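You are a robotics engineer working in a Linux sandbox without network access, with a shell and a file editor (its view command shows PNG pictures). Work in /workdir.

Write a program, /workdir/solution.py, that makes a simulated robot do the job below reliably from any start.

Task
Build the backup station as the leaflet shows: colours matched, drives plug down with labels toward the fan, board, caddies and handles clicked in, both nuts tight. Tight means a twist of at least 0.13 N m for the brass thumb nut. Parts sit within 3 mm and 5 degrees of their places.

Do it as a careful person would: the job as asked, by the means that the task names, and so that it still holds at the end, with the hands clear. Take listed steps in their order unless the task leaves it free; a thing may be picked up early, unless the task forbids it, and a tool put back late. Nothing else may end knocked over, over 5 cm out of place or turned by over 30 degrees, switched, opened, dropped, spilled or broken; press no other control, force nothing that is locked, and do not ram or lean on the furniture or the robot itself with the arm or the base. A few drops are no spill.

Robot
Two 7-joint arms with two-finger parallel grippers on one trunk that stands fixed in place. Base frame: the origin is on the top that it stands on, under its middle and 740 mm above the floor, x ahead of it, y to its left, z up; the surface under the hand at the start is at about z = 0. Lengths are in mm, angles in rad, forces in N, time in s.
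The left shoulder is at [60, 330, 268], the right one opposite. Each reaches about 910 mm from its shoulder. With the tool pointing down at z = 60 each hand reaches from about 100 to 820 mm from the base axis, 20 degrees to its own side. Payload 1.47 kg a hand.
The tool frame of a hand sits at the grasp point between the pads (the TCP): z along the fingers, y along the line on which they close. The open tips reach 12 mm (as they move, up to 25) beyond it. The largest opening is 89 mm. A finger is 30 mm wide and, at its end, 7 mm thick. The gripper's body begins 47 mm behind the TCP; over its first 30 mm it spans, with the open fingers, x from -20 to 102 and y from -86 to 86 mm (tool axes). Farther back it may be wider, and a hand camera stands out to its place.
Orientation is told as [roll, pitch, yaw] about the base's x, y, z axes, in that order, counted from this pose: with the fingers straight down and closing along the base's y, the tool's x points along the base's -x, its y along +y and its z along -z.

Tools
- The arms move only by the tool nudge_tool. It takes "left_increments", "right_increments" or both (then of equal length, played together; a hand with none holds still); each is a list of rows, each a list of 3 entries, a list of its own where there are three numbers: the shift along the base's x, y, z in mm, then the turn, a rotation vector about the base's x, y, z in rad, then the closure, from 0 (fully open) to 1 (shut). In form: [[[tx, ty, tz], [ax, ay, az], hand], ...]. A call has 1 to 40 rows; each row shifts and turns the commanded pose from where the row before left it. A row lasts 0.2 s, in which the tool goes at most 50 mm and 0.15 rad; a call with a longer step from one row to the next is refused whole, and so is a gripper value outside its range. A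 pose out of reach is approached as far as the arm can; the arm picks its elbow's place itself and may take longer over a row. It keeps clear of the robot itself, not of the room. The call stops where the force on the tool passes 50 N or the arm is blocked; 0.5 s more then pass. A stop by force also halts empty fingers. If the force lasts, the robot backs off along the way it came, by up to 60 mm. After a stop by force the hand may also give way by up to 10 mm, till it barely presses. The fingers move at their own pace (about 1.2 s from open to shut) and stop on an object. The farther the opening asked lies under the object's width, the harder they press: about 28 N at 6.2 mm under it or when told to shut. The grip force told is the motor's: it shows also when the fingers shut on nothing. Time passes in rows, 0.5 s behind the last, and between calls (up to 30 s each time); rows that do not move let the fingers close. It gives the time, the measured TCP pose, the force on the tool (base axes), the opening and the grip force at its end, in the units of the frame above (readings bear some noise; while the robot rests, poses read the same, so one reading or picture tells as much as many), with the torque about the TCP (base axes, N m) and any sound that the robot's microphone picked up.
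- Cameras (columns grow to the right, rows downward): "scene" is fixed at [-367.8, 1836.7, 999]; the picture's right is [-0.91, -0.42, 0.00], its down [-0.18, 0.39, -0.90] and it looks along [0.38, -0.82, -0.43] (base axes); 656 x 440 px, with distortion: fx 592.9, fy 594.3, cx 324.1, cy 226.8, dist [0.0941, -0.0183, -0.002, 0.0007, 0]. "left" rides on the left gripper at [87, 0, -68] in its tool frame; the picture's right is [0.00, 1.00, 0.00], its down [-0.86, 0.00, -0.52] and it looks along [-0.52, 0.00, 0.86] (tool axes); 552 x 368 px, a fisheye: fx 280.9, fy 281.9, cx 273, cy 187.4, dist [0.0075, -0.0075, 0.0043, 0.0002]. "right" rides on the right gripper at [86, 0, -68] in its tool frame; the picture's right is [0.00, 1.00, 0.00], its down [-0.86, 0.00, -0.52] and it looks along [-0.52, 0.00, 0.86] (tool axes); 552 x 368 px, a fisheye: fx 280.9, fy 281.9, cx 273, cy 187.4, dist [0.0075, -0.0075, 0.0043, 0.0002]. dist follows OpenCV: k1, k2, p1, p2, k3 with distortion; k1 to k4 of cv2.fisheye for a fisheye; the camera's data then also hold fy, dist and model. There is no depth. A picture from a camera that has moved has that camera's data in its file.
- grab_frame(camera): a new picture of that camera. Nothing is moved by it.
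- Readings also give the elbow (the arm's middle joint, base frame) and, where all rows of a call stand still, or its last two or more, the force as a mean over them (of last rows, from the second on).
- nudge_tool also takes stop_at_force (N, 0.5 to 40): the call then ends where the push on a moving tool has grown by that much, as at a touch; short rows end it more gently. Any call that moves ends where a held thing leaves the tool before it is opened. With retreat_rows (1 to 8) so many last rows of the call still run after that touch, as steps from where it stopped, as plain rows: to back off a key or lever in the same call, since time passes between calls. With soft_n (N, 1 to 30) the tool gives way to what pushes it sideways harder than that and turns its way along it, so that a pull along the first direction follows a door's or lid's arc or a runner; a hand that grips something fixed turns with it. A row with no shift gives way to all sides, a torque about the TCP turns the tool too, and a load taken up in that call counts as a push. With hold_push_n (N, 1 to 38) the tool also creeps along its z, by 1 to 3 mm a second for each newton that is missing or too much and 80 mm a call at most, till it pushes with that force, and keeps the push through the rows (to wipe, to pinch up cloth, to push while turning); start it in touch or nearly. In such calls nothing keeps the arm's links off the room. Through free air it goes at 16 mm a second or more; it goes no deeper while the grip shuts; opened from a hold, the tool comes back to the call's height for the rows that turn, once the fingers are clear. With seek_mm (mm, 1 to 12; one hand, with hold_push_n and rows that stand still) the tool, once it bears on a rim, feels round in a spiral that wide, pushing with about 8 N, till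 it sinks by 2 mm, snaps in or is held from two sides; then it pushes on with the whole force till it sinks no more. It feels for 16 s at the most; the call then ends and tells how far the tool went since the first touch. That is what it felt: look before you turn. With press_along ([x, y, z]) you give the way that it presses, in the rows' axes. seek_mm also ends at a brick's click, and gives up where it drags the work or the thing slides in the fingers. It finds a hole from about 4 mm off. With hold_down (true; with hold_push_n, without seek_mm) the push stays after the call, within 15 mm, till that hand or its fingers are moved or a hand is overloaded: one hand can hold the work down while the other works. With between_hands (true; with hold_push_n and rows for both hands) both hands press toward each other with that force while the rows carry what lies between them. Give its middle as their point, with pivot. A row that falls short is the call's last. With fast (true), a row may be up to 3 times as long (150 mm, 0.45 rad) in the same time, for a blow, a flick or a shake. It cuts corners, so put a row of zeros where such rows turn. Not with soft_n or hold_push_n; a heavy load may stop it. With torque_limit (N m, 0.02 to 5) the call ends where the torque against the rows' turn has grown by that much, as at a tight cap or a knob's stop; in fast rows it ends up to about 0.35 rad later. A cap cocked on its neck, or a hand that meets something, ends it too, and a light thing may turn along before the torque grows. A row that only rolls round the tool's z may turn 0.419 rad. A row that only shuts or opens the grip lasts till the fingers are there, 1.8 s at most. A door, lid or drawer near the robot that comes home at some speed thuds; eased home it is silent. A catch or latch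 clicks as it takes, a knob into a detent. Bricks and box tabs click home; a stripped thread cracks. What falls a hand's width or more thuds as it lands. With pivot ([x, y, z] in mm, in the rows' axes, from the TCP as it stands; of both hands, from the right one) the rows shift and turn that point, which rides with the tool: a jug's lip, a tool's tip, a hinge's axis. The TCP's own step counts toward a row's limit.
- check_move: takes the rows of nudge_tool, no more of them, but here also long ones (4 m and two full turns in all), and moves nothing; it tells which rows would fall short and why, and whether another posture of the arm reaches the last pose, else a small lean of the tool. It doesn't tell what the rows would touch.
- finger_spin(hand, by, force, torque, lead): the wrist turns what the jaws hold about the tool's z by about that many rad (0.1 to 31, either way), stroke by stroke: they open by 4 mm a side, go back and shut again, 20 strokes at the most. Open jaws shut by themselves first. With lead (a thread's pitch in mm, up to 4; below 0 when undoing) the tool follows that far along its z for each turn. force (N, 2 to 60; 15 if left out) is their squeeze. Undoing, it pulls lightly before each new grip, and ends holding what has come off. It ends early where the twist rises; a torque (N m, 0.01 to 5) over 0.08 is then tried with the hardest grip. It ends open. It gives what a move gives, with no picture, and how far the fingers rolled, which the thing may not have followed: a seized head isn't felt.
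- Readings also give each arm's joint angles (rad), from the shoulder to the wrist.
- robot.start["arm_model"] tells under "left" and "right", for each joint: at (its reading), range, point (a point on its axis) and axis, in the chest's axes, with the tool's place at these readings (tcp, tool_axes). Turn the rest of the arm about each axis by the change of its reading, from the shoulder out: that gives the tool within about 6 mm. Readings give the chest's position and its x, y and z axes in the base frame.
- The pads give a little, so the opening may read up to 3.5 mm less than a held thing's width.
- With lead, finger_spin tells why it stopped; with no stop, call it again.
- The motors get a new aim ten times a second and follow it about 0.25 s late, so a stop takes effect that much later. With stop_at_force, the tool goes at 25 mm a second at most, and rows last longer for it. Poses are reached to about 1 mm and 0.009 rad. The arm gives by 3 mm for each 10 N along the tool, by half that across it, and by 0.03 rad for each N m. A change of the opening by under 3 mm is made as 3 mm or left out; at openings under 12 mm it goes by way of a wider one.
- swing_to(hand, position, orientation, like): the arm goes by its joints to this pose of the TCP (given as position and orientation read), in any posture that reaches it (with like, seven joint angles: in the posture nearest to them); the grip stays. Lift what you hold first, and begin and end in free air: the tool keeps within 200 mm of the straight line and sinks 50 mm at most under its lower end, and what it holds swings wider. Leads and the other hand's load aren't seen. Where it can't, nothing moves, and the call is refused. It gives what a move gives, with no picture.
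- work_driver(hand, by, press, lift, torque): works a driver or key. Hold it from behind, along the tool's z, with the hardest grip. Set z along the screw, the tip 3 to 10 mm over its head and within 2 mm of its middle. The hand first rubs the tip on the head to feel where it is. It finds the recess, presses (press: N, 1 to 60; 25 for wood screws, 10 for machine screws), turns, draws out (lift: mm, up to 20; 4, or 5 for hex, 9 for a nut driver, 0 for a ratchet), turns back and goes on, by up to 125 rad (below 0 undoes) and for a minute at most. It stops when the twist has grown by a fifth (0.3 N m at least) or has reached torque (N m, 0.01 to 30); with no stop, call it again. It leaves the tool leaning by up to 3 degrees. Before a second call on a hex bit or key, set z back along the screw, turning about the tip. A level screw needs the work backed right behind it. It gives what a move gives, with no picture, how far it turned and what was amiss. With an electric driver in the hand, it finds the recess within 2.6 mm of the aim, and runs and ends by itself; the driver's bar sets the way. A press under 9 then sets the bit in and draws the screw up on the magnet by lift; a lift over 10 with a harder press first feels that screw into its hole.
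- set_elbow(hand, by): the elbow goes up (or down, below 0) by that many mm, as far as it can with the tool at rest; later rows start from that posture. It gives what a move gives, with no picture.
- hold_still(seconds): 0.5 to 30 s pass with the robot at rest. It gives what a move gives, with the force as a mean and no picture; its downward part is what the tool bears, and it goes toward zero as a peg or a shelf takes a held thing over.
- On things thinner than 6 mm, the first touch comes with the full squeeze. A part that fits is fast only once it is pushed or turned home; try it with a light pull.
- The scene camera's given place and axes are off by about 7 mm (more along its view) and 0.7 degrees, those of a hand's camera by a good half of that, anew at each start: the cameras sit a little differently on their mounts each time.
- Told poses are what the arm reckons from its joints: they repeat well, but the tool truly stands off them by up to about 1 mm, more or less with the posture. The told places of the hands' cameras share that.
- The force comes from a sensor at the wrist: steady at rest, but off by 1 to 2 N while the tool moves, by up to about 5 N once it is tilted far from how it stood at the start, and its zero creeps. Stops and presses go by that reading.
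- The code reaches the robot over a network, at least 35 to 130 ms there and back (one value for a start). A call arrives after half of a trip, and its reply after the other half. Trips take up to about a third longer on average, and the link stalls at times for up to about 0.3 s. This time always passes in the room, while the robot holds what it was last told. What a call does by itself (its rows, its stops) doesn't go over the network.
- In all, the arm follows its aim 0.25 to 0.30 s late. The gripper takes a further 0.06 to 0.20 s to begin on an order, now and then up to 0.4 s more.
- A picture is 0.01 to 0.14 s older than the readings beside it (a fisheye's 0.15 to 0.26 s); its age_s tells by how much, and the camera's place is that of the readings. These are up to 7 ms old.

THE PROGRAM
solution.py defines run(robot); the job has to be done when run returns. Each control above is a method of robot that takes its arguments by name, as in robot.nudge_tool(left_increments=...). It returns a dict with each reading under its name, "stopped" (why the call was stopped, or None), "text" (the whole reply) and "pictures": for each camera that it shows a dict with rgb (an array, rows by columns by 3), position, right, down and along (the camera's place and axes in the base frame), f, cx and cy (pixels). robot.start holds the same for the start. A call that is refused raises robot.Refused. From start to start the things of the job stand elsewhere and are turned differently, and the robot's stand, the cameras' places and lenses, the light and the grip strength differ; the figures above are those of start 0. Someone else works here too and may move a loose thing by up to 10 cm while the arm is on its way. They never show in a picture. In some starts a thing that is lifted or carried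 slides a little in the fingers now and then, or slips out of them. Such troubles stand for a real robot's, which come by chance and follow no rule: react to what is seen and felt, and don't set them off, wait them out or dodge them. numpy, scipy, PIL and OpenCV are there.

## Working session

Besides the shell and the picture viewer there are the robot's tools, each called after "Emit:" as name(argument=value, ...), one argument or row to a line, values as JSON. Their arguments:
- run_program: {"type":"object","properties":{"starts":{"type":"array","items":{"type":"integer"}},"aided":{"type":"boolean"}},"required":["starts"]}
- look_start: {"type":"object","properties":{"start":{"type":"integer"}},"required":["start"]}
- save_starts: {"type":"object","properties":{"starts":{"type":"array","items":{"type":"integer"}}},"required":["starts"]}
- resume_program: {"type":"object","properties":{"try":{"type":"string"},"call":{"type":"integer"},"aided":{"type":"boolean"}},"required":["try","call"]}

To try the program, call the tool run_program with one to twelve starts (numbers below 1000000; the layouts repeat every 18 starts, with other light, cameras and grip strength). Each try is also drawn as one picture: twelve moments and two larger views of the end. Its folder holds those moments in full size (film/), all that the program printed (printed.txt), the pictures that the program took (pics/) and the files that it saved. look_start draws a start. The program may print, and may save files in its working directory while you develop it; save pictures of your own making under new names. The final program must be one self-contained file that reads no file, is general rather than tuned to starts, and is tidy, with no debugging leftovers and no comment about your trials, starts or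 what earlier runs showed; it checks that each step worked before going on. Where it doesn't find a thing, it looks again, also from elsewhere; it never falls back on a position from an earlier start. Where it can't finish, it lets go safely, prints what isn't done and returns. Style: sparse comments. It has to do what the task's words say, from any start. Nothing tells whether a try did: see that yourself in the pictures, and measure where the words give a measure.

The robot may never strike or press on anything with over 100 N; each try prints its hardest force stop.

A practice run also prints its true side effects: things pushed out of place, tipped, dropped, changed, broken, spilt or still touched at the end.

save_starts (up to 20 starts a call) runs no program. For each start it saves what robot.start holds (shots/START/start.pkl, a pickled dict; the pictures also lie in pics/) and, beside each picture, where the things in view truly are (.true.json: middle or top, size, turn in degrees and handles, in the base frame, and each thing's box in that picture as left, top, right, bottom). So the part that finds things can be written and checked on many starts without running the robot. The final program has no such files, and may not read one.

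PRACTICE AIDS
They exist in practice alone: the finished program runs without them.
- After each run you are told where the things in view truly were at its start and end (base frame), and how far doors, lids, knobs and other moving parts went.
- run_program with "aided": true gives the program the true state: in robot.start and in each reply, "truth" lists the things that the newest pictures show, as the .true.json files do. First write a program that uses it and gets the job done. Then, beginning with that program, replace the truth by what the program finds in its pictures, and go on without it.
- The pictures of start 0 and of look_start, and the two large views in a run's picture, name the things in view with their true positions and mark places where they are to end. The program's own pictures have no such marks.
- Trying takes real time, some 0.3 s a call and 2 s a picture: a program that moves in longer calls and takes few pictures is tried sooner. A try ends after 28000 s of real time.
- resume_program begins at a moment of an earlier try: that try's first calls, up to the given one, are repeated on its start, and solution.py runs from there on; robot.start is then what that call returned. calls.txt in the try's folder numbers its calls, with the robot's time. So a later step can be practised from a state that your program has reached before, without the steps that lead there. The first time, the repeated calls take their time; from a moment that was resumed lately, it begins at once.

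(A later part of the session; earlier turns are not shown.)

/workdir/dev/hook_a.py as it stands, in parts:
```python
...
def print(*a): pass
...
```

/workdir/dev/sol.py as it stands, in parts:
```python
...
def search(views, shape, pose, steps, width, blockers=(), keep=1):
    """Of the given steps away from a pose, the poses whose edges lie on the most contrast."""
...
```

Emit:
run_program(
  starts=[136,154,126,127,132,134,137,139,141,135,143,129],
)

```text
start 136: the program ran to its end; ended at 1871 s after 1029 calls; force stops 0; side effects: none; picture: runs/026_start136/film.png
truly, at the start (base frame, mm): backup station housing middle [446.0, -23.0, 68.0], turned -96.0 degrees; backup drive middle [511.0, 345.0, 56.0], turned -96.0 degrees; backup drive middle [507.0, 307.0, 56.0], turned 84.0 degrees; backup drive middle [503.0, 270.0, 56.0], turned 84.0 degrees; backup drive middle [499.0, 232.0, 56.0], turned -96.0 degrees; case fan middle [494.0, 188.0, 46.0], turned -96.0 degrees; dust filter middle [408.0, -402.0, 55.0], turned -96.0 degrees; station lid middle [286.0, -54.0, 21.0], turned 75.0 degrees; red caddy middle [425.0, -233.0, 52.0], turned -96.0 degrees; red caddy handle middle [263.0, 218.0, 8.0], turned -48.0 degrees; yellow caddy middle [416.0, -323.0, 52.0], turned -96.0 degrees; yellow caddy handle middle [241.0, 341.0, 8.0], turned 177.0 degrees; green caddy middle [429.0, -189.0, 52.0], turned -96.0 degrees; green caddy handle middle [282.0, 123.0, 8.0], turned 154.0 degrees; blue caddy middle [420.0, -278.0, 52.0], turned -96.0 degrees; blue caddy handle middle [363.0, 248.0, 8.0], turned -138.0 degrees
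truly, at the end (base frame, mm): backup station housing middle [446.0, -22.0, 68.0], turned -96.0 degrees; station lid middle [445.0, -22.0, 121.0], turned 83.0 degrees; brass thumb nut middle [434.0, -126.0, 131.0], turned 146.0 degrees; brass thumb nut middle [457.0, 81.0, 131.0], turned 114.0 degrees; locking pin middle [394.0, 501.0, 14.0], turned -96.0 degrees; caddy rack middle [419.0, -296.0, 13.0], turned -96.0 degrees; locking pin middle [399.0, 541.0, 14.0], turned -96.0 degrees; white contact bridge middle [467.0, 493.0, 20.0], turned -96.0 degrees; white thermal switch middle [403.0, 581.0, 20.0], turned -96.0 degrees; blue contact bridge middle [471.0, 533.0, 20.0], turned -96.0 degrees; contact block middle [446.0, 556.0, 8.0], turned -96.0 degrees; yellow fuse middle [408.0, 621.0, 20.0], turned -96.0 degrees; red contact bridge middle [476.0, 573.0, 20.0], turned -96.0 degrees; white contact bridge middle [480.0, 613.0, 20.0], turned -96.0 degrees; drive rack middle [502.0, 266.0, 13.0], turned -96.0 degrees

start 154: the program ran to its end; ended at 1800 s after 1021 calls; force stops 0; side effects: none; picture: runs/026_start154/film.png
truly, at the start (base frame, mm): backup station housing middle [446.0, -23.0, 68.0], turned -96.0 degrees; backup drive middle [511.0, 345.0, 56.0], turned -96.0 degrees; backup drive middle [507.0, 307.0, 56.0], turned 84.0 degrees; backup drive middle [503.0, 270.0, 56.0], turned 84.0 degrees; backup drive middle [499.0, 232.0, 56.0], turned -96.0 degrees; case fan middle [494.0, 188.0, 46.0], turned -96.0 degrees; dust filter middle [408.0, -402.0, 55.0], turned -96.0 degrees; station lid middle [286.0, -54.0, 21.0], turned 75.0 degrees; red caddy middle [425.0, -233.0, 52.0], turned -96.0 degrees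; red caddy handle middle [263.0, 218.0, 8.0], turned -48.0 degrees; yellow caddy middle [416.0, -323.0, 52.0], turned -96.0 degrees; yellow caddy handle middle [241.0, 341.0, 8.0], turned 177.0 degrees; green caddy middle [429.0, -189.0, 52.0], turned -96.0 degrees; green caddy handle middle [282.0, 123.0, 8.0], turned 154.0 degrees; blue caddy middle [420.0, -278.0, 52.0], turned -96.0 degrees; blue caddy handle middle [363.0, 248.0, 8.0], turned -138.0 degrees
truly, at the end (base frame, mm): backup station housing middle [445.0, -24.0, 68.0], turned -97.0 degrees; station lid middle [446.0, -23.0, 121.0], turned 84.0 degrees; brass thumb nut middle [434.0, -127.0, 131.0], turned 142.0 degrees; brass thumb nut middle [457.0, 80.0, 131.0], turned 144.0 degrees; locking pin middle [394.0, 501.0, 14.0], turned -96.0 degrees; caddy rack middle [419.0, -296.0, 13.0], turned -96.0 degrees; locking pin middle [399.0, 541.0, 14.0], turned -96.0 degrees; white contact bridge middle [467.0, 493.0, 20.0], turned -96.0 degrees; white thermal switch middle [403.0, 581.0, 20.0], turned -96.0 degrees; blue contact bridge middle [471.0, 533.0, 20.0], turned -96.0 degrees; contact block middle [446.0, 556.0, 8.0], turned -96.0 degrees; yellow fuse middle [408.0, 621.0, 20.0], turned -96.0 degrees; red contact bridge middle [476.0, 573.0, 20.0], turned -96.0 degrees; white contact bridge middle [480.0, 613.0, 20.0], turned -96.0 degrees; drive rack middle [503.0, 266.0, 13.0], turned -96.0 degrees

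start 126: the program ran to its end; ended at 1769 s after 981 calls; force stops 0; side effects: none; picture: runs/026_start126/film.png
truly, at the start (base frame, mm): backup station housing middle [458.0, -16.0, 68.0], turned -98.0 degrees; backup drive middle [498.0, 317.0, 56.0], turned -94.0 degrees; backup drive middle [495.0, 279.0, 56.0], turned 86.0 degrees; backup drive middle [493.0, 241.0, 56.0], turned 86.0 degrees; backup drive middle [490.0, 204.0, 56.0], turned -94.0 degrees; case fan middle [487.0, 160.0, 46.0], turned -94.0 degrees; dust filter middle [384.0, -446.0, 55.0], turned -87.0 degrees; station lid middle [270.0, -6.0, 21.0], turned 24.0 degrees; red caddy middle [376.0, -278.0, 52.0], turned -87.0 degrees; red caddy handle middle [651.0, 238.0, 8.0], turned -12.0 degrees; yellow caddy middle [381.0, -367.0, 52.0], turned -87.0 degrees; yellow caddy handle middle [305.0, 356.0, 8.0], turned -132.0 degrees; green caddy middle [374.0, -233.0, 52.0], turned -87.0 degrees; green caddy handle middle [363.0, 141.0, 8.0], turned 107.0 degrees; blue caddy middle [378.0, -323.0, 52.0], turned -87.0 degrees; blue caddy handle middle [249.0, 212.0, 8.0], turned -137.0 degrees
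truly, at the end (base frame, mm): backup station housing middle [454.0, -15.0, 68.0], turned -97.0 degrees; station lid middle [454.0, -14.0, 121.0], turned 83.0 degrees; brass thumb nut middle [441.0, -118.0, 131.0], turned 41.0 degrees; brass thumb nut middle [467.0, 88.0, 131.0], turned -87.0 degrees; caddy rack middle [379.0, -341.0, 13.0], turned -87.0 degrees; locking pin middle [407.0, 501.0, 14.0], turned -97.0 degrees; locking pin middle [411.0, 541.0, 14.0], turned -97.0 degrees; white thermal switch middle [416.0, 581.0, 20.0], turned -97.0 degrees; white contact bridge middle [479.0, 493.0, 20.0], turned -97.0 degrees; blue contact bridge middle [484.0, 532.0, 20.0], turned -97.0 degrees; contact block middle [458.0, 556.0, 8.0], turned -97.0 degrees; red contact bridge middle [489.0, 572.0, 20.0], turned -97.0 degrees; white contact bridge middle [493.0, 612.0, 20.0], turned -97.0 degrees; drive rack middle [492.0, 237.0, 13.0], turned -94.0 degrees

start 127: the program ran to its end; ended at 1915 s after 1047 calls; force stops 0; side effects: none; picture: runs/026_start127/film.png
truly, at the start (base frame, mm): backup station housing middle [476.0, 3.0, 68.0], turned -91.0 degrees; backup drive middle [491.0, 325.0, 56.0], turned -94.0 degrees; backup drive middle [489.0, 287.0, 56.0], turned 86.0 degrees; backup drive middle [486.0, 249.0, 56.0], turned 86.0 degrees; backup drive middle [483.0, 211.0, 56.0], turned -94.0 degrees; case fan middle [480.0, 167.0, 46.0], turned -94.0 degrees; dust filter middle [388.0, -412.0, 55.0], turned -93.0 degrees; station lid middle [297.0, 10.0, 21.0], turned -92.0 degrees; red caddy middle [396.0, -243.0, 52.0], turned -93.0 degrees; red caddy handle middle [369.0, 267.0, 10.0], turned -76.0 degrees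; yellow caddy middle [392.0, -333.0, 52.0], turned -93.0 degrees; yellow caddy handle middle [258.0, 356.0, 8.0], turned -89.0 degrees; green caddy middle [398.0, -199.0, 52.0], turned -93.0 degrees; green caddy handle middle [337.0, 171.0, 10.0], turned -124.0 degrees; blue caddy middle [394.0, -288.0, 52.0], turned -93.0 degrees; blue caddy handle middle [204.0, 239.0, 8.0], turned 160.0 degrees
truly, at the end (base frame, mm): backup station housing middle [475.0, 2.0, 68.0], turned -91.0 degrees; station lid middle [475.0, 2.0, 121.0], turned -91.0 degrees; brass thumb nut middle [477.0, 106.0, 131.0], turned -161.0 degrees; brass thumb nut middle [474.0, -102.0, 131.0], turned 55.0 degrees; locking pin middle [351.0, 511.0, 14.0], turned -93.0 degrees; caddy rack middle [393.0, -306.0, 13.0], turned -93.0 degrees; locking pin middle [353.0, 551.0, 14.0], turned -93.0 degrees; white contact bridge middle [424.0, 507.0, 20.0], turned -93.0 degrees; white thermal switch middle [355.0, 591.0, 20.0], turned -93.0 degrees; blue contact bridge middle [426.0, 547.0, 20.0], turned -93.0 degrees; contact block middle [399.0, 568.0, 8.0], turned -93.0 degrees; red contact bridge middle [428.0, 587.0, 20.0], turned -93.0 degrees; yellow fuse middle [357.0, 631.0, 20.0], turned -93.0 degrees; white contact bridge middle [430.0, 627.0, 20.0], turned -93.0 degrees; drive rack middle [486.0, 245.0, 13.0], turned -94.0 degrees

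start 132: the program ran to its end; ended at 1752 s after 964 calls; force stops 0; side effects: none; picture: runs/026_start132/film.png
truly, at the start (base frame, mm): backup station housing middle [434.0, 38.0, 68.0], turned -96.0 degrees; backup drive middle [431.0, 376.0, 56.0], turned -80.0 degrees; backup drive middle [437.0, 339.0, 56.0], turned 100.0 degrees; backup drive middle [443.0, 301.0, 56.0], turned 100.0 degrees; backup drive middle [450.0, 264.0, 56.0], turned -80.0 degrees; case fan middle [457.0, 220.0, 46.0], turned -80.0 degrees; dust filter middle [483.0, -383.0, 55.0], turned -78.0 degrees; station lid middle [197.0, 14.0, 21.0], turned -79.0 degrees; red caddy middle [447.0, -218.0, 52.0], turned -78.0 degrees; red caddy handle middle [292.0, 9.0, 8.0], turned -7.0 degrees; yellow caddy middle [466.0, -306.0, 52.0], turned -78.0 degrees; yellow caddy handle middle [172.0, 350.0, 8.0], turned 164.0 degrees; green caddy middle [438.0, -174.0, 52.0], turned -78.0 degrees; green caddy handle middle [327.0, 267.0, 8.0], turned -154.0 degrees; blue caddy middle [457.0, -262.0, 52.0], turned -78.0 degrees; blue caddy handle middle [183.0, 226.0, 8.0], turned 73.0 degrees
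truly, at the end (base frame, mm): backup station housing middle [434.0, 38.0, 68.0], turned -96.0 degrees; station lid middle [434.0, 38.0, 121.0], turned -96.0 degrees; brass thumb nut middle [445.0, 141.0, 131.0], turned -49.0 degrees; brass thumb nut middle [423.0, -66.0, 131.0], turned -25.0 degrees; locking pin middle [313.0, 517.0, 14.0], turned -87.0 degrees; locking pin middle [311.0, 557.0, 14.0], turned -87.0 degrees; white contact bridge middle [386.0, 521.0, 20.0], turned -87.0 degrees; blue contact bridge middle [384.0, 561.0, 20.0], turned -87.0 degrees; white thermal switch middle [309.0, 597.0, 20.0], turned -87.0 degrees; contact block middle [355.0, 580.0, 8.0], turned -87.0 degrees; red contact bridge middle [382.0, 601.0, 20.0], turned -87.0 degrees; caddy rack middle [460.0, -280.0, 13.0], turned -78.0 degrees; yellow fuse middle [307.0, 637.0, 20.0], turned -87.0 degrees; drive rack middle [444.0, 297.0, 13.0], turned -80.0 degrees; white contact bridge middle [380.0, 641.0, 20.0], turned -87.0 degrees

start 134: the program ran to its end; ended at 1014 s after 641 calls; force stops 0; side effects: none; picture: runs/026_start134/film.png
truly, at the start (base frame, mm): backup station housing middle [451.0, -8.0, 68.0], turned -91.0 degrees; backup drive middle [482.0, 325.0, 56.0], turned -96.0 degrees; backup drive middle [478.0, 287.0, 56.0], turned 84.0 degrees; backup drive middle [475.0, 249.0, 56.0], turned 84.0 degrees; backup drive middle [471.0, 211.0, 56.0], turned -96.0 degrees; case fan middle [466.0, 167.0, 46.0], turned -96.0 degrees; dust filter middle [475.0, -433.0, 55.0], turned -84.0 degrees; station lid middle [324.0, -21.0, 21.0], turned -99.0 degrees; red caddy middle [457.0, -265.0, 52.0], turned -84.0 degrees; red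 caddy handle middle [187.0, 100.0, 8.0], turned -26.0 degrees; yellow caddy middle [467.0, -354.0, 52.0], turned -84.0 degrees; yellow caddy handle middle [332.0, 192.0, 8.0], turned 4.0 degrees; green caddy middle [452.0, -220.0, 52.0], turned -84.0 degrees; green caddy handle middle [563.0, 160.0, 8.0], turned -18.0 degrees; blue caddy middle [462.0, -310.0, 52.0], turned -84.0 degrees; blue caddy handle middle [291.0, 351.0, 8.0], turned 123.0 degrees
truly, at the end (base frame, mm): backup station housing middle [451.0, -8.0, 68.0], turned -91.0 degrees; backup drive middle [150.0, -93.0, 5.0], turned 100.0 degrees; backup drive middle [478.0, 287.0, 56.0], turned 84.0 degrees; backup drive middle [474.0, 249.0, 56.0], turned 84.0 degrees; backup drive middle [471.0, 211.0, 56.0], turned -96.0 degrees; case fan middle [449.0, -69.0, 64.0], turned -91.0 degrees; dust filter middle [449.0, -92.0, 59.0], turned 89.0 degrees; station lid middle [325.0, -21.0, 21.0], turned -98.0 degrees; red caddy middle [452.0, 44.0, 56.0], turned -91.0 degrees; red caddy handle middle [187.0, 100.0, 8.0], turned -26.0 degrees; yellow caddy middle [451.0, 16.0, 56.0], turned -91.0 degrees; yellow caddy handle middle [332.0, 192.0, 8.0], turned 4.0 degrees; green caddy middle [451.0, -12.0, 56.0], turned -91.0 degrees; green caddy handle middle [563.0, 160.0, 8.0], turned -18.0 degrees; blue caddy middle [450.0, -40.0, 56.0], turned -91.0 degrees; blue caddy handle middle [291.0, 351.0, 8.0], turned 123.0 degrees

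start 137: the program ran to its end; ended at 1650 s after 938 calls; force stops 0; side effects: none; picture: runs/026_start137/film.png
truly, at the start (base frame, mm): backup station housing middle [433.0, -309.0, 68.0], turned -86.0 degrees; backup drive middle [442.0, 70.0, 56.0], turned -85.0 degrees; backup drive middle [446.0, 32.0, 56.0], turned 95.0 degrees; backup drive middle [449.0, -6.0, 56.0], turned 95.0 degrees; backup drive middle [453.0, -43.0, 56.0], turned -85.0 degrees; case fan middle [457.0, -87.0, 46.0], turned -85.0 degrees; dust filter middle [483.0, -695.0, 55.0], turned -88.0 degrees; station lid middle [269.0, -451.0, 21.0], turned 105.0 degrees; red caddy middle [477.0, -526.0, 52.0], turned -88.0 degrees; red caddy handle middle [190.0, -42.0, 8.0], turned -10.0 degrees; yellow caddy middle [480.0, -616.0, 52.0], turned -88.0 degrees; yellow caddy handle middle [128.0, -60.0, 8.0], turned 151.0 degrees; green caddy middle [476.0, -481.0, 52.0], turned -88.0 degrees; green caddy handle middle [286.0, -247.0, 8.0], turned -96.0 degrees; blue caddy middle [479.0, -571.0, 52.0], turned -88.0 degrees; blue caddy handle middle [333.0, 10.0, 8.0], turned 167.0 degrees
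truly, at the end (base frame, mm): backup station housing middle [428.0, -310.0, 68.0], turned -87.0 degrees; station lid middle [428.0, -309.0, 121.0], turned 93.0 degrees; brass thumb nut middle [423.0, -206.0, 131.0], turned 150.0 degrees; brass thumb nut middle [433.0, -413.0, 131.0], turned 163.0 degrees; yellow fuse middle [286.0, 325.0, 20.0], turned -88.0 degrees; white contact bridge middle [359.0, 328.0, 20.0], turned -88.0 degrees; battery shell middle [337.0, 547.0, 21.0], turned -88.0 degrees; white thermal switch middle [288.0, 285.0, 20.0], turned -88.0 degrees; red contact bridge middle [361.0, 288.0, 20.0], turned -88.0 degrees; battery lid middle [217.0, 542.0, 7.0], turned -86.0 degrees; locking pin middle [290.0, 245.0, 14.0], turned -88.0 degrees; contact block middle [334.0, 267.0, 8.0], turned -88.0 degrees; blue contact bridge middle [363.0, 248.0, 20.0], turned -88.0 degrees; board holder middle [442.0, 552.0, 6.0], turned -88.0 degrees; locking pin middle [291.0, 205.0, 14.0], turned -88.0 degrees; white contact bridge middle [364.0, 208.0, 20.0], turned -88.0 degrees

start 139: the program ran to its end; ended at 2479 s after 1694 calls; force stops 1, the hardest at 50 N; side effects: none; picture: runs/026_start139/film.png
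truly, at the start (base frame, mm): backup station housing middle [478.0, -301.0, 68.0], turned -70.0 degrees; backup drive middle [432.0, 24.0, 56.0], turned -82.0 degrees; backup drive middle [438.0, -14.0, 56.0], turned 98.0 degrees; backup drive middle [443.0, -52.0, 56.0], turned 98.0 degrees; backup drive middle [449.0, -89.0, 56.0], turned -82.0 degrees; case fan middle [455.0, -133.0, 46.0], turned -82.0 degrees; dust filter middle [497.0, -668.0, 55.0], turned -87.0 degrees; station lid middle [303.0, -415.0, 21.0], turned -112.0 degrees; red caddy middle [487.0, -499.0, 52.0], turned -87.0 degrees; red caddy handle middle [372.0, 178.0, 8.0], turned 105.0 degrees; yellow caddy middle [492.0, -589.0, 52.0], turned -87.0 degrees; yellow caddy handle middle [269.0, 59.0, 8.0], turned -91.0 degrees; green caddy middle [485.0, -454.0, 52.0], turned -87.0 degrees; green caddy handle middle [289.0, -158.0, 8.0], turned 91.0 degrees; blue caddy middle [490.0, -544.0, 52.0], turned -87.0 degrees; blue caddy handle middle [313.0, 112.0, 8.0], turned -93.0 degrees
truly, at the end (base frame, mm): backup station housing middle [477.0, -319.0, 68.0], turned -74.0 degrees; station lid middle [477.0, -320.0, 121.0], turned -75.0 degrees; brass thumb nut middle [505.0, -420.0, 135.0], turned 159.0 degrees; brass thumb nut middle [449.0, -219.0, 131.0], turned 93.0 degrees; yellow fuse middle [321.0, 350.0, 20.0], turned -87.0 degrees; white thermal switch middle [323.0, 310.0, 20.0], turned -87.0 degrees; white contact bridge middle [393.0, 354.0, 20.0], turned -87.0 degrees; red contact bridge middle [396.0, 314.0, 20.0], turned -87.0 degrees; locking pin middle [325.0, 270.0, 14.0], turned -87.0 degrees; battery lid middle [249.0, 567.0, 7.0], turned -85.0 degrees; battery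 shell middle [368.0, 573.0, 21.0], turned -87.0 degrees; contact block middle [369.0, 293.0, 8.0], turned -87.0 degrees; blue contact bridge middle [398.0, 274.0, 20.0], turned -87.0 degrees; locking pin middle [327.0, 230.0, 14.0], turned -87.0 degrees; white contact bridge middle [400.0, 234.0, 20.0], turned -87.0 degrees; caddy rack middle [491.0, -564.0, 13.0], turned -87.0 degrees

start 141: the program ran to its end; ended at 1798 s after 988 calls; force stops 0; side effects: none; picture: runs/026_start141/film.png
truly, at the start (base frame, mm): backup station housing middle [373.0, -129.0, 68.0], turned -102.0 degrees; backup drive middle [473.0, 253.0, 56.0], turned -104.0 degrees; backup drive middle [463.0, 216.0, 56.0], turned 76.0 degrees; backup drive middle [454.0, 180.0, 56.0], turned 76.0 degrees; backup drive middle [445.0, 143.0, 56.0], turned -104.0 degrees; case fan middle [434.0, 100.0, 46.0], turned -104.0 degrees; dust filter middle [328.0, -514.0, 55.0], turned -95.0 degrees; station lid middle [206.0, -42.0, 21.0], turned -100.0 degrees; red caddy middle [343.0, -346.0, 52.0], turned -95.0 degrees; red caddy handle middle [240.0, 258.0, 8.0], turned 28.0 degrees; yellow caddy middle [335.0, -436.0, 52.0], turned -95.0 degrees; yellow caddy handle middle [311.0, 84.0, 8.0], turned 79.0 degrees; green caddy middle [348.0, -301.0, 52.0], turned -95.0 degrees; green caddy handle middle [188.0, 152.0, 8.0], turned -163.0 degrees; blue caddy middle [339.0, -391.0, 52.0], turned -95.0 degrees; blue caddy handle middle [336.0, 173.0, 8.0], turned -55.0 degrees
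truly, at the end (base frame, mm): backup station housing middle [370.0, -129.0, 68.0], turned -100.0 degrees; station lid middle [370.0, -129.0, 121.0], turned -101.0 degrees; brass thumb nut middle [352.0, -231.0, 131.0], turned 96.0 degrees; brass thumb nut middle [389.0, -26.0, 131.0], turned 145.0 degrees; caddy rack middle [337.0, -409.0, 13.0], turned -95.0 degrees; locking pin middle [386.0, 424.0, 14.0], turned -102.0 degrees; locking pin middle [394.0, 463.0, 14.0], turned -102.0 degrees; white thermal switch middle [403.0, 502.0, 20.0], turned -102.0 degrees; yellow fuse middle [411.0, 541.0, 20.0], turned -102.0 degrees; white contact bridge middle [457.0, 408.0, 20.0], turned -102.0 degrees; blue contact bridge middle [466.0, 448.0, 20.0], turned -102.0 degrees; contact block middle [442.0, 473.0, 8.0], turned -102.0 degrees; red contact bridge middle [474.0, 487.0, 20.0], turned -102.0 degrees; white contact bridge middle [482.0, 526.0, 20.0], turned -102.0 degrees

start 135: the program ran to its end; ended at 1943 s after 1130 calls; force stops 0; side effects: none; picture: runs/026_start135/film.png
truly, at the start (base frame, mm): backup station housing middle [473.0, -23.0, 68.0], turned 99.0 degrees; backup drive middle [522.0, 310.0, 56.0], turned -88.0 degrees; backup drive middle [523.0, 272.0, 56.0], turned 92.0 degrees; backup drive middle [525.0, 234.0, 56.0], turned 92.0 degrees; backup drive middle [526.0, 196.0, 56.0], turned -88.0 degrees; case fan middle [528.0, 153.0, 46.0], turned -88.0 degrees; dust filter middle [439.0, -401.0, 55.0], turned -72.0 degrees; station lid middle [214.0, -42.0, 21.0], turned -104.0 degrees; red caddy middle [388.0, -240.0, 52.0], turned -72.0 degrees; red caddy handle middle [261.0, 226.0, 8.0], turned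 65.0 degrees; yellow caddy middle [415.0, -326.0, 52.0], turned -72.0 degrees; yellow caddy handle middle [325.0, 150.0, 8.0], turned 106.0 degrees; green caddy middle [374.0, -197.0, 52.0], turned -72.0 degrees; green caddy handle middle [174.0, 315.0, 8.0], turned 139.0 degrees; blue caddy middle [402.0, -283.0, 52.0], turned -72.0 degrees; blue caddy handle middle [367.0, 252.0, 8.0], turned 104.0 degrees
truly, at the end (base frame, mm): backup station housing middle [472.0, -24.0, 68.0], turned 99.0 degrees; station lid middle [472.0, -23.0, 121.0], turned -81.0 degrees; brass thumb nut middle [488.0, -126.0, 131.0], turned 115.0 degrees; brass thumb nut middle [455.0, 79.0, 131.0], turned 26.0 degrees; locking pin middle [419.0, 495.0, 14.0], turned -96.0 degrees; caddy rack middle [407.0, -300.0, 13.0], turned -72.0 degrees; locking pin middle [424.0, 535.0, 14.0], turned -96.0 degrees; white thermal switch middle [428.0, 575.0, 20.0], turned -96.0 degrees; white contact bridge middle [492.0, 488.0, 20.0], turned -96.0 degrees; blue contact bridge middle [496.0, 527.0, 20.0], turned -96.0 degrees; yellow fuse middle [433.0, 615.0, 20.0], turned -96.0 degrees; contact block middle [471.0, 550.0, 8.0], turned -96.0 degrees; red contact bridge middle [501.0, 567.0, 20.0], turned -96.0 degrees; white contact bridge middle [505.0, 607.0, 20.0], turned -96.0 degrees

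start 143: the program ran to its end; ended at 1614 s after 884 calls; force stops 0; side effects: none; picture: runs/026_start143/film.png
truly, at the start (base frame, mm): backup station housing middle [483.0, -367.0, 68.0], turned 91.0 degrees; backup drive middle [492.0, -33.0, 56.0], turned -91.0 degrees; backup drive middle [492.0, -71.0, 56.0], turned 89.0 degrees; backup drive middle [491.0, -109.0, 56.0], turned 89.0 degrees; backup drive middle [491.0, -147.0, 56.0], turned -91.0 degrees; case fan middle [490.0, -191.0, 46.0], turned -91.0 degrees; dust filter middle [527.0, -744.0, 55.0], turned -85.0 degrees; station lid middle [342.0, -430.0, 21.0], turned -81.0 degrees; red caddy middle [513.0, -575.0, 52.0], turned -85.0 degrees; red caddy handle middle [330.0, -179.0, 8.0], turned 36.0 degrees; yellow caddy middle [521.0, -665.0, 52.0], turned -85.0 degrees; yellow caddy handle middle [240.0, -58.0, 8.0], turned -30.0 degrees; green caddy middle [510.0, -530.0, 52.0], turned -85.0 degrees; green caddy handle middle [371.0, -73.0, 8.0], turned 104.0 degrees; blue caddy middle [517.0, -620.0, 52.0], turned -85.0 degrees; blue caddy handle middle [217.0, -261.0, 8.0], turned -148.0 degrees
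truly, at the end (base frame, mm): backup station housing middle [482.0, -367.0, 68.0], turned 91.0 degrees; station lid middle [482.0, -367.0, 121.0], turned -89.0 degrees; brass thumb nut middle [484.0, -471.0, 131.0], turned -75.0 degrees; brass thumb nut middle [480.0, -263.0, 131.0], turned 42.0 degrees; battery lid middle [270.0, 457.0, 7.0], turned -86.0 degrees; battery shell middle [390.0, 461.0, 21.0], turned -88.0 degrees; yellow fuse middle [338.0, 239.0, 20.0], turned -88.0 degrees; white contact bridge middle [411.0, 242.0, 20.0], turned -88.0 degrees; board holder middle [495.0, 465.0, 6.0], turned -88.0 degrees; white thermal switch middle [339.0, 199.0, 20.0], turned -88.0 degrees; red contact bridge middle [412.0, 202.0, 20.0], turned -88.0 degrees; locking pin middle [341.0, 159.0, 14.0], turned -88.0 degrees; contact block middle [385.0, 181.0, 8.0], turned -88.0 degrees; battery leaflet middle [649.0, 470.0, 133.0], turned -88.0 degrees

start 129: the program ran to its end; ended at 1934 s after 1021 calls; force stops 0; side effects: none; picture: runs/026_start129/film.png
truly, at the start (base frame, mm): backup station housing middle [426.0, 80.0, 68.0], turned -73.0 degrees; backup drive middle [418.0, 429.0, 56.0], turned -88.0 degrees; backup drive middle [419.0, 391.0, 56.0], turned 92.0 degrees; backup drive middle [420.0, 353.0, 56.0], turned 92.0 degrees; backup drive middle [421.0, 315.0, 56.0], turned -88.0 degrees; case fan middle [423.0, 271.0, 46.0], turned -88.0 degrees; dust filter middle [501.0, -325.0, 55.0], turned -68.0 degrees; station lid middle [210.0, -4.0, 21.0], turned -134.0 degrees; red caddy middle [438.0, -168.0, 52.0], turned -68.0 degrees; red caddy handle middle [525.0, 229.0, 8.0], turned -171.0 degrees; yellow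 caddy middle [472.0, -252.0, 52.0], turned -68.0 degrees; yellow caddy handle middle [148.0, 218.0, 8.0], turned 127.0 degrees; green caddy middle [421.0, -127.0, 52.0], turned -68.0 degrees; green caddy handle middle [465.0, 567.0, 8.0], turned 60.0 degrees; blue caddy middle [455.0, -210.0, 52.0], turned -68.0 degrees; blue caddy handle middle [272.0, 212.0, 8.0], turned -70.0 degrees
truly, at the end (base frame, mm): backup station housing middle [424.0, 80.0, 68.0], turned -73.0 degrees; station lid middle [424.0, 79.0, 121.0], turned -73.0 degrees; brass thumb nut middle [455.0, -19.0, 131.0], turned -150.0 degrees; brass thumb nut middle [394.0, 180.0, 131.0], turned 122.0 degrees; locking pin middle [289.0, 588.0, 14.0], turned -83.0 degrees; drive rack middle [420.0, 349.0, 13.0], turned -88.0 degrees; white contact bridge middle [362.0, 596.0, 20.0], turned -83.0 degrees; caddy rack middle [461.0, -227.0, 13.0], turned -68.0 degrees; locking pin middle [285.0, 627.0, 14.0], turned -83.0 degrees; blue contact bridge middle [357.0, 636.0, 20.0], turned -83.0 degrees; contact block middle [327.0, 653.0, 8.0], turned -83.0 degrees; red contact bridge middle [352.0, 676.0, 20.0], turned -83.0 degrees
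```

```bash
cd /workdir/dev; ./sm 026 | cut -c1-220; grep -c "other posture" ../runs/026_*/log.txt | tr '\n' ' '; grep -c "refused" ../runs/026_*/log.txt | tr '\n' ' '
```

```text
126: ALL DONE; stuck 2
127: ALL DONE; stuck 0
129: ALL DONE; stuck 0
132: ALL DONE; stuck 2
134: drive in the blue: the held thing left the tool; the commanded p;drive in the blue: it fell and was not found;drive in the blue: it fell where the hands cannot get at it;3 drive in the blue: it fell and was not foun
135: 6 green handle : swing_to was refused: it found no way there; ;nut at the fan: the held thing left the tool; the commanded p;ALL DONE; stuck 0
136: nut at the fan: the fingers missed it;ALL DONE; stuck 1
137: ALL DONE; stuck 1
139: 2 nut at the fan: its thread does not catch;4 nut at the fan: it was not found within reach;FAILED ceback; stuck 1
141: drive in the green: the held thing left the tool; the commanded p;ALL DONE; stuck 0
143: ALL DONE; stuck 0
154: yellow handle : the fingers missed it;ALL DONE; stuck 1
../runs/026_start126/log.txt:5 ../runs/026_start127/log.txt:7 ../runs/026_start129/log.txt:3 ../runs/026_start132/log.txt:5 ../runs/026_start134/log.txt:15 ../runs/026_start135/log.txt:4 ../runs/026_start136/log.txt:12 ../runs/026_start137/log.txt:2 ../runs/026_start139/log.txt:9 ../runs/026_start141/log.txt:4 ../runs/026_start143/log.txt:3 ../runs/026_start154/log.txt:14 ../runs/026_start126/log.txt:0 ../runs/026_start127/log.txt:3 ../runs/026_start129/log.txt:3 ../runs/026_start132/log.txt:3 ../runs/026_start134/log.txt:0 ../runs/026_start135/log.txt:45 ../runs/026_start136/log.txt:12 ../runs/026_start137/log.txt:0 ../runs/026_start139/log.txt:0 ../runs/026_start141/log.txt:12 ../runs/026_start143/log.txt:0 ../runs/026_start154/log.txt:6 
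```

```bash
cd /workdir/dev; awk '/== nut at the fan/,0' ../runs/026_start139/log.txt | grep -v "choice\|other posture" | cut -c1-230 | head -80
```

```text
1344 c848 p123 == nut at the fan end 
1344 c848 p123   candidates [[0.73 [626.8 -625.3]] [0.65 [333.1 -570.1]] [0.49 [298.7 58.5]] [0.45 [230.1 59.7]] [0.37 [498.1 -146.4]]]
1359 c853 p124   close right - 0.87 1.00 <331.6 -570.7 -0.0|-0 0 -0>
1362 c856 p125   close right - 0.86 0.98 <331.8 -570.7 -0.0|-0 0 0>
1366 c859 p125   trim 2 <0.1 0.1 0.7|4 5 -3>
1368 c860 p125   taken 1367.5 17.8 <-0.1 0.0 -0.6|-0 -5 -0>
1376 c864 p126   in hand 0.91 <-0.3 -0.1 0.0|0 1 0>
1378 c867 p127   in hand 0.91 <-0.3 -0.1 0.1|0 2 -0>
1378 c867 p127   housing 0.82 <1.2 -0.6 0.1|0 0 -1>
1380 c870 p128   in hand 0.91 <-0.3 -0.1 0.1|-1 3 -0>
1380 c870 p128   housing 0.83 <0.1 0.2 0.1|0 1 -1>
1382 c871 p128   trim 3 <0.3 0.1 0.4|6 -3 0>
1384 c872 p128   touch <-0.1 0.1 8.3|3 -4 -0>
1390 c873 p128     ! nudge_tool {'stopped': ' it sank and bears again, or is held from two sides', 'the right tool went since the first touch': [-0.3, -0.2, -0.3]}
1390 c873 p128   seek <-0.2 -0.0 4.7|6 10 10> [-0.37 0.36 4.18]
1391 c874 p128   centred <-0.2 -0.0 4.7|6 8 10> [2.70 0.50 -0.80]
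1395 c875 p128   rolled <-0.2 0.1 4.2|13 -0 1487> [4.70 -0.90 -3.20] [-0.09 0.04 -0.06 2.21 -0.00 0.88 2.74]
1396 c876 p128   pulled <-0.2 0.0 4.3|0 -3 1489> [-2.70 -1.20 -2.00]
1403 c881 p128   trim 1 <-0.1 0.1 0.0|0 4 2>
1405 c882 p128   touch <-0.4 4.4 7.4|-1 5 -5>
1411 c883 p128     ! nudge_tool {'stopped': ' it sank and bears again, or is held from two sides', 'the right tool went since the first touch': [-0.6, -0.1, -0.1]}
1411 c883 p128   seek <-0.6 5.6 5.6|9 20 -16> [0.75 -6.54 17.5]
1412 c884 p128   centred <0.8 6.5 6.8|-3 10 -14> [0.00 -0.30 0.00]
1416 c885 p128   rolled <0.6 6.5 7.8|-3 22 1470> [0.20 -2.00 1.30] [-0.06 0.05 -0.12 2.19 0.03 0.90 2.71]
1417 c886 p128   pulled <-1.1 7.1 10.6|-3 22 1471> [0.00 -0.80 -0.10]
1426 c893 p128   trim 0 <2.9 0.2 3.2|16 14 -10>
1428 c894 p128   touch <-0.0 -2.1 8.6|-13 -15 10>
1433 c895 p128     ! nudge_tool {'stopped': ' it sank and bears again, or is held from two sides', 'the right tool went since the first touch': [-0.5, -0.2, 0.0]}
1433 c895 p128   seek <-0.2 -1.7 7.8|-11 6 1> [-0.37 0.68 12.5]
1434 c896 p128   centred <-0.8 -2.3 8.7|-13 1 3> [-1.20 4.70 -3.10]
1438 c897 p128   rolled <-1.5 -0.1 11.7|-4 8 1476> [0.60 -0.20 0.50] [-0.04 0.04 -0.11 2.19 0.01 0.91 2.73]
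1439 c898 p128   pulled <-2.7 -1.2 13.5|-10 10 1482> [-0.20 1.30 -1.00]
1444 c900 p128   TROUBLE its thread does not catch
1452 c909 p131   in hand 0.67 <0.0 -0.1 3.5|0 -21 0>
1455 c912 p132   in hand 0.67 <0.1 -0.1 3.5|0 -21 0>
1455 c912 p132   housing 0.34 <2.8 -3.2 -0.0|0 -0 -35>
1457 c915 p133   in hand 0.66 <-0.4 -0.1 4.0|-0 -34 0>
1457 c915 p133   housing 0.33 <5.4 -2.3 0.1|-0 -0 -33>
1461 c920 p133   trim 0 <-2.2 -0.6 -1.6|-6 -19 16>
1463 c921 p133   touch <0.7 5.0 11.0|19 7 -20>
1469 c922 p133     ! nudge_tool {'stopped': ' it sank and bears again, or is held from two sides', 'the right tool went since the first touch': [-0.2, -0.1, -0.1]}
1469 c922 p133   seek <0.3 7.7 7.3|25 19 -34> [-3.80 11.5 2.89]
1470 c923 p133   centred <0.3 7.8 7.3|34 23 -41> [-0.20 5.20 -1.60]
1473 c924 p133     ! nudge_tool {'stopped': ' the force on the tool passed its limit at 50 N (the readings are from'}
1473 c924 p133   rolled <0.9 11.4 9.5|-57 -13 -3033> [-4.90 14.7 1.70] [-0.14 -0.01 -0.06 2.26 -0.01 0.84 0.99]
1475 c925 p133   pulled <-1.1 3.1 10.0|-55 -14 -3033> [-4.10 13.6 -1.20]
1487 c930 p133   trim 1 <0.1 0.1 0.2|2 -1 6>
1489 c931 p133   touch <-0.3 0.2 10.5|3 -2 -5>
1506 c932 p133     ! nudge_tool {'the right tool went since the first touch': [1.8, 3.6, -0.1]}
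1506 c932 p133   seek <-3.3 -2.8 10.5|3 -2 -5> [-2.19 0.38 5.34]
1507 c933 p133   centred <-3.2 -3.0 10.6|3 -2 -7> [-0.80 0.00 3.20]
1511 c934 p133   rolled <-3.2 -3.8 9.3|-5 52 1475> [-1.40 0.60 1.80] [1.73 -0.10 -1.90 2.19 -0.07 0.94 2.84]
1512 c935 p133   pulled <-4.4 -2.9 11.6|-4 53 1479> [-0.10 0.20 0.10]
1521 c942 p133   trim 0 <0.5 0.5 -0.2|8 -3 2>
1522 c943 p133   touch <-0.3 -0.3 10.3|3 -8 -2>
1539 c944 p133     ! nudge_tool {'the right tool went since the first touch': [3.6, -2.5, 0.0]}
1539 c944 p133   seek <-3.2 2.9 10.3|-2 -2 -11> [-0.98 0.74 4.87]
1540 c945 p133   centred <-3.1 3.0 10.3|0 2 -11> [1.80 1.40 3.90]
1544 c946 p133   rolled <-3.6 2.9 9.1|8 50 1467> [0.30 0.20 3.40] [1.76 -0.09 -1.93 2.19 -0.07 0.93 2.84]
1545 c947 p133   pulled <-4.9 3.9 11.4|8 50 1470> [-0.10 -0.20 -0.10]
1550 c949 p133   TROUBLE its thread does not catch
1552 c950 p133   lost 1552.2 0.00 <508.3 -411.8 141.3|-6 -6 -2878>
1556 c956 p135   candidates [[0.72 [626.8 -625.3]] [0.66 [333.0 -570.1]] [0.53 [230.1 59.1]] [0.49 [298.6 58.4]] [0.37 [498.1 -146.2]]]
1567 c961 p136   close right - 0.00 0.00 <230.1 58.1 0.0|0 0 -5>
1570 c964 p137   candidates []
1575 c968 p138   close right - 0.00 0.00 <310.9 51.9 0.0|0 0 -119>
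1578 c971 p139   candidates []
1637 c1027 p157   candidates [[0.32 [407.6 -164.0]] [0.28 [432.6 209.5]] [0.25 [322.1 198.5]] [0.24 [505.7 -135.0]] [0.23 [387.4 32.2]]]
1658 c1032 p158   close right - 0.59 0.01 <425.9 206.6 8.4|-1198 1216 1199>
1660 c1035 p159   candidates []
1665 c1040 p160   close right - 0.38 0.00 <317.8 209.9 8.4|1142 1251 -1142>
1668 c1043 p161   candidates []
1714 c1087 p175   candidates [[0.33 [500.0 -152.1]] [0.31 [428.5 226.1]] [0.25 [313.9 203.6]] [0.24 [386.6 33.3]] [0.21 [472.3 49.3]]]
1724 c1091 p176   close left - 0.77 0.00 <428.0 216.2 8.4|-1253 1180 1253>
1728 c1094 p177   candidates []
1743 c1100 p178   close right - 0.50 0.00 <318.4 199.9 8.4|-1257 1177 1258>
1745 c1103 p179   candidates []
1745 c1103 p179   TROUBLE it was not found within reach
1750 c1108 p181   candidates [[0.33 [500.0 -152.1]] [0.31 [428.5 226.1]] [0.25 [313.9 203.6]] [0.24 [386.6 33.3]] [0.21 [472.3 49.3]]]
1762 c1114 p182   close left - 0.77 0.00 <427.6 216.3 8.4|-1247 1184 1247>
```

```bash
cd /workdir/dev; grep -h "other posture" ../runs/026_*/log.txt | python3 -c "
import sys,re,numpy as np
o=[]
for l in sys.stdin:
    a=[np.array(x.split(),float) for x in re.findall(r'\[(.*?)\]',l)]; o.append((abs(a[2]-a[1]).max(),a))
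o.sort(key=lambda x:-x[0])
print(np.percentile([x[0] for x in o],[10,50,75,90]))
for d,a in o[:14]+o[20::12]: print(a[1],(a[2]-a[1]).round(2))
"
```

```text
[0.16 0.22 0.26 0.32]
[ 0.83  0.03  0.    1.92 -0.    1.19  2.39] [-0.44  0.    0.45  0.01 -0.02  0.    0.  ]
[ 0.96  0.02  0.    2.17  0.    0.95 -1.4 ] [-0.44  0.    0.44  0.01 -0.   -0.01  0.  ]
[ 0.54 -0.    0.    2.21 -0.    0.94  2.25] [-0.42  0.    0.42 -0.01  0.    0.    0.  ]
[0.55 0.02 0.   2.18 0.   0.94 2.14] [-0.42  0.    0.42  0.   -0.01  0.    0.01]
[ 0.73 -0.    0.    2.2  -0.    0.94 -0.63] [-0.35  0.    0.35  0.    0.    0.    0.  ]
[ 0.84  0.04  0.    1.91  0.    1.19 -0.57] [-0.33  0.    0.34  0.01 -0.02  0.    0.02]
[ 0.91  0.    0.    1.96 -0.    1.18  2.37] [-0.33  0.    0.33  0.   -0.01  0.    0.  ]
[ 0.46 -0.03  0.    2.24  0.    0.94  0.32] [-0.33 -0.01  0.33  0.    0.02  0.   -0.02]
[ 0.8  -0.03  0.    2.   -0.    1.18  2.35] [-0.32 -0.01  0.31  0.    0.01  0.   -0.01]
[ 0.9  -0.    0.    1.96 -0.    1.18  2.36] [-0.32  0.    0.32  0.    0.    0.    0.  ]
[ 0.85 -0.01  0.    2.17 -0.01  0.97  0.97] [-0.3   0.    0.31  0.    0.01  0.01  0.  ]
[-0.16  0.02  0.    2.19 -0.    0.94 -0.3 ] [ 0.3   0.   -0.3  -0.01  0.01  0.   -0.01]
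[ 0.63 -0.01  0.    2.21  0.    0.94  2.3 ] [-0.3  0.   0.3  0.   0.   0.   0. ]
[ 0.73 -0.01  0.    2.19  0.    0.96 -2.2 ] [ 0.29  0.01 -0.29 -0.01  0.    0.01 -0.01]
[ 1.07 -0.06  0.    2.03 -0.    1.17 -0.77] [-0.26  0.    0.26  0.    0.01  0.   -0.01]
[ 0.73  0.05  0.    1.89 -0.    1.2  -0.42] [-0.22  0.    0.23  0.   -0.01  0.    0.01]
[0.66 0.04 0.   2.16 0.   0.95 2.34] [-0.21  0.    0.21  0.   -0.01  0.    0.  ]
[ 0.05  0.    0.    2.23  0.    0.91 -1.63] [ 0.19  0.01 -0.19  0.    0.    0.    0.  ]
[ 0.33 -0.03  0.    2.24  0.    0.94  0.25] [-0.16  0.    0.16 -0.01 -0.    0.    0.01]
[ 0.61 -0.11  0.    2.06  0.    1.19  1.8 ] [-0.15  0.    0.15  0.01  0.02 -0.01 -0.01]
```

```bash
cd /workdir/dev; cat > t3.py <<'E'
import re,glob
for d in sorted(glob.glob('/workdir/runs/02[056]_*')):
    s='';nut=False
    for l in open(d+'/log.txt'):
        if ' == ' in l:
            if s: print(d[-3:],s)
            s='';nut='nut' in l
        if not nut: continue
        m=re.search(r' (touch|seek|centred|rolled|pulled) <(\S+) (\S+) (\S+)\|[^>]*>(?: \[\S+ \S+ (\S+)\])?',l)
        if m: s+=(' |' if m[1]=='touch' else ' ')+m[1][0]+m[4]+('(%.0f)'%float(m[5]) if m[5] else '')
        m=re.search(r"rolled': ([\d.]+)",l)
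        if m: s+=' %.0f'%float(m[1])
        m=re.search(r" proud (\S+)",l)
        if m: s+=' P'+m[1]
    if s: print(d[-3:],s[:200])
E
./py t3.py
```

```text
t76  |t5.7 s5.6(5) c5.7(-2) r5.5(-3) p5.5(-3) 17 16 1 |t10.8 s9.5(5) c9.5(5) r9.3(5) p12.8(0) |t9.3 s9.4(5) c9.3(3) r9.7(5) p12.9(-1) |t9.4 s9.0(5) c9.1(3) r9.9(3) p12.8(-0) |t10.4 s10.4(5) c10.5(1) r10.9
t78  |t5.8 s5.3(5) c5.3(-2) r5.0(-2) p5.0(-5) 19 13
t78  |t5.3 s3.8(5) c3.8(-1) r3.3(-2) p3.3(-5) 17 16
t80  |t10.1 s6.0(5) c6.0(0) r5.5(-3) p5.5(-5) 16 15 1
t80  |t4.9 s4.7(5) c4.7(0) r4.3(-3) p4.3(-5) 17 16 0
t82  |t6.2 s6.0(5) c6.0(0) r5.3(-2) p5.3(-4) 20 14
t84  |t5.3 s5.5(5) c5.5(1) r5.1(-2) p5.1(-4) 16 16 1
t85  |t5.7 s5.6(5) c5.6(0) r4.9(-2) p4.9(-6) 16 16 1
t85  |t4.7 s4.2(5) c4.2(5) r3.1(3) p3.1(-5) 16 12 4
t87  |t8.8 s5.2(4) c5.2(0) r4.8(-3) p4.8(-6) 16 16 1
t87  |t8.7 s4.7(4) c4.7(0) r4.2(-2) p4.2(-6) 16 16 1
108  |t5.0 s4.9(5) c4.9(-2) r4.2(-2) p4.2(-7) 16 16 1 P0.34
108  |t8.5 s4.9(5) c4.9(0) r4.1(-1) p4.1(-5) 20 7 6 P0.34
110  |t9.3 s4.9(5) c4.9(0) r4.5(-2) p4.5(-5) 16 16 1 P0.54
110  |t8.9 s4.6(5) c4.6(1) r4.5(-1) p4.5(-4) 16 17 P-0.16
111  |t6.2 s5.3(5) c5.3(-2) r4.4(-4) p4.4(-4) 17 16 1 P0.74
111  |t8.5 s5.1(4) c5.1(0) r4.5(-3) p4.5(-3) 16 16 1 P0.44
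112  |t5.5 s5.4(4) c5.4(-1) r5.0(-4) p5.0(-2) 16 16 0 P0.94
112  |t8.7 s4.7(5) c4.7(4) r3.7(3) p3.7(-5) 16 13 3 P1.44
113  |t8.9 s5.2(5) c5.2(1) r4.7(-3) p4.7(-5) 16 15 1 P0.74
113  |t8.9 s5.7(4) c5.7(0) r4.9(-2) p4.9(-4) 16 16 1 P0.84
115  |t5.1 s5.0(4) c5.0(-0) r4.2(-1) p4.3(-5) 16 16 1 P0.34
115  |t8.8 s4.8(4) c4.8(0) r4.4(-2) p4.4(-5) 16 16 1 P0.74
117  |t5.3 s4.9(5) c4.9(1) r4.5(-3) p4.5(-4) 16 16 1 P1.04
117  |t5.4 s5.4(5) c5.5(0) r5.0(-2) p5.0(-6) 17 16 1 P1.14
118  |t5.1 s4.8(4) c4.8(-1) r4.3(-2) p4.3(-5) 16 14 3 P0.54
120  |t9.1 s4.6(5) c4.6(1) r4.1(-2) p4.1(-4) 16 16 1 P0.54
120  |t5.3 s4.8(5) c4.8(5) r3.9(4) p3.9(-6) 16 15 1 P0.64
122  |t5.2 s4.4(5) c4.3(9) r3.4(6) p3.4(-5) 19 14 P0.34
122  |t8.3 s4.5(5) c4.6(4) r3.6(2) p3.6(-4) 17 16 0 P0.24
124  |t8.8 s4.8(5) c4.8(0) r4.3(-3) p4.3(-5) 16 15 1 P0.84
124  |t8.3 s4.7(4) c4.7(5) r3.7(3) p3.8(-6) 17 16 0 P0.74
125  |t8.3 s4.6(4) c4.6(4) r3.8(2) p3.8(-4) 19 12 P0.54
125  |t8.0 s4.5(5) c4.7(4) r3.3(3) p3.0(-6) 16 16 2 P0.44
126  |t7.5 s3.7(5) c3.7(6) r2.7(4) p2.8(-7) 13 10 7 P-0.56
126  |t5.1 s4.8(5) c4.8(0) r4.7(-4) p4.7(-4) 16 16 1 P0.24
127  |t7.8 s4.5(5) c4.5(-2) r4.1(-1) p4.1(-5) 16 16 1 P0.44
127  |t5.3 s5.0(5) c5.0(0) r4.5(-3) p4.5(-3) 19 14 P0.04
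129  |t9.1 s4.8(5) c4.8(0) r4.5(-2) p4.5(-4) 17 14 2 P0.44
129  |t9.1 s5.0(5) c5.0(0) r4.5(-3) p4.5(-3) 16 16 4 P0.54
132  |t5.3 s5.2(5) c5.2(-1) r4.8(-3) p4.5(-7) 19 13 P0.74
132  |t4.7 s4.6(5) c4.6(0) r4.5(-2) p4.6(-6) 16 16 1 P0.34
135  |t5.0 s4.8(5) c4.8(0) r4.4(-3) p4.4(-4) 16 14 3 P1.04
135  |t5.4 s4.8(4) c4.7(5) r3.8(4) p3.8(-5) 17 16 0 P0.94
136  |t8.7 s4.9(5) c4.9(0) r4.4(-2) p4.4(-5) 16 16 1 P0.44
136  |t5.0 s4.9(5) c4.9(0) r4.5(-2) p4.5(-6) 16 16 1 P0.74
137  |t8.4 s4.5(4) c4.4(1) r3.5(3) p3.6(-6) 16 16 1 P0.84
137  |t5.4 s4.9(4) c4.8(4) r3.5(3) p3.3(-6) 16 16 1 P0.74
139  |t8.5 s5.1(4) c5.1(0) r4.6(-2) p4.6(-6) 19 13 P0.34
139  |t8.3 s4.7(4) c4.7(-1) r4.2(-3) p4.3(-2) |t7.4 s5.6(18) c6.8(0) r7.8(1) p10.6(-0) |t8.6 s7.8(12) c8.7(-3) r11.7(0) p13.5(-1) |t11.0 s7.3(3) c7.3(-2) r9.5(2) p10.0(-1) |t10.5 s10.5(5) c10.6(3) r9.3(2)
141  |t5.8 s5.1(5) c5.1(6) r4.4(4) p4.5(-6) 17 15 P0.64
141  |t9.1 s4.8(4) c4.8(-0) r4.2(-2) p4.2(-4) 17 16 3 P0.24
143  |t5.3 s5.3(5) c5.3(-1) r5.0(-2) p5.0(-5) 16 17 P0.24
143  |t8.1 s4.9(4) c4.9(0) r4.2(-4) p4.2(-2) 19 14 P0.24
154  |t5.1 s5.0(5) c5.0(-1) r4.6(-2) p4.6(-5) 16 17 P0.64
154  |t5.0 s4.9(5) c4.9(-2) r4.5(-3) p4.5(-3) 16 16 1 P0.94
```

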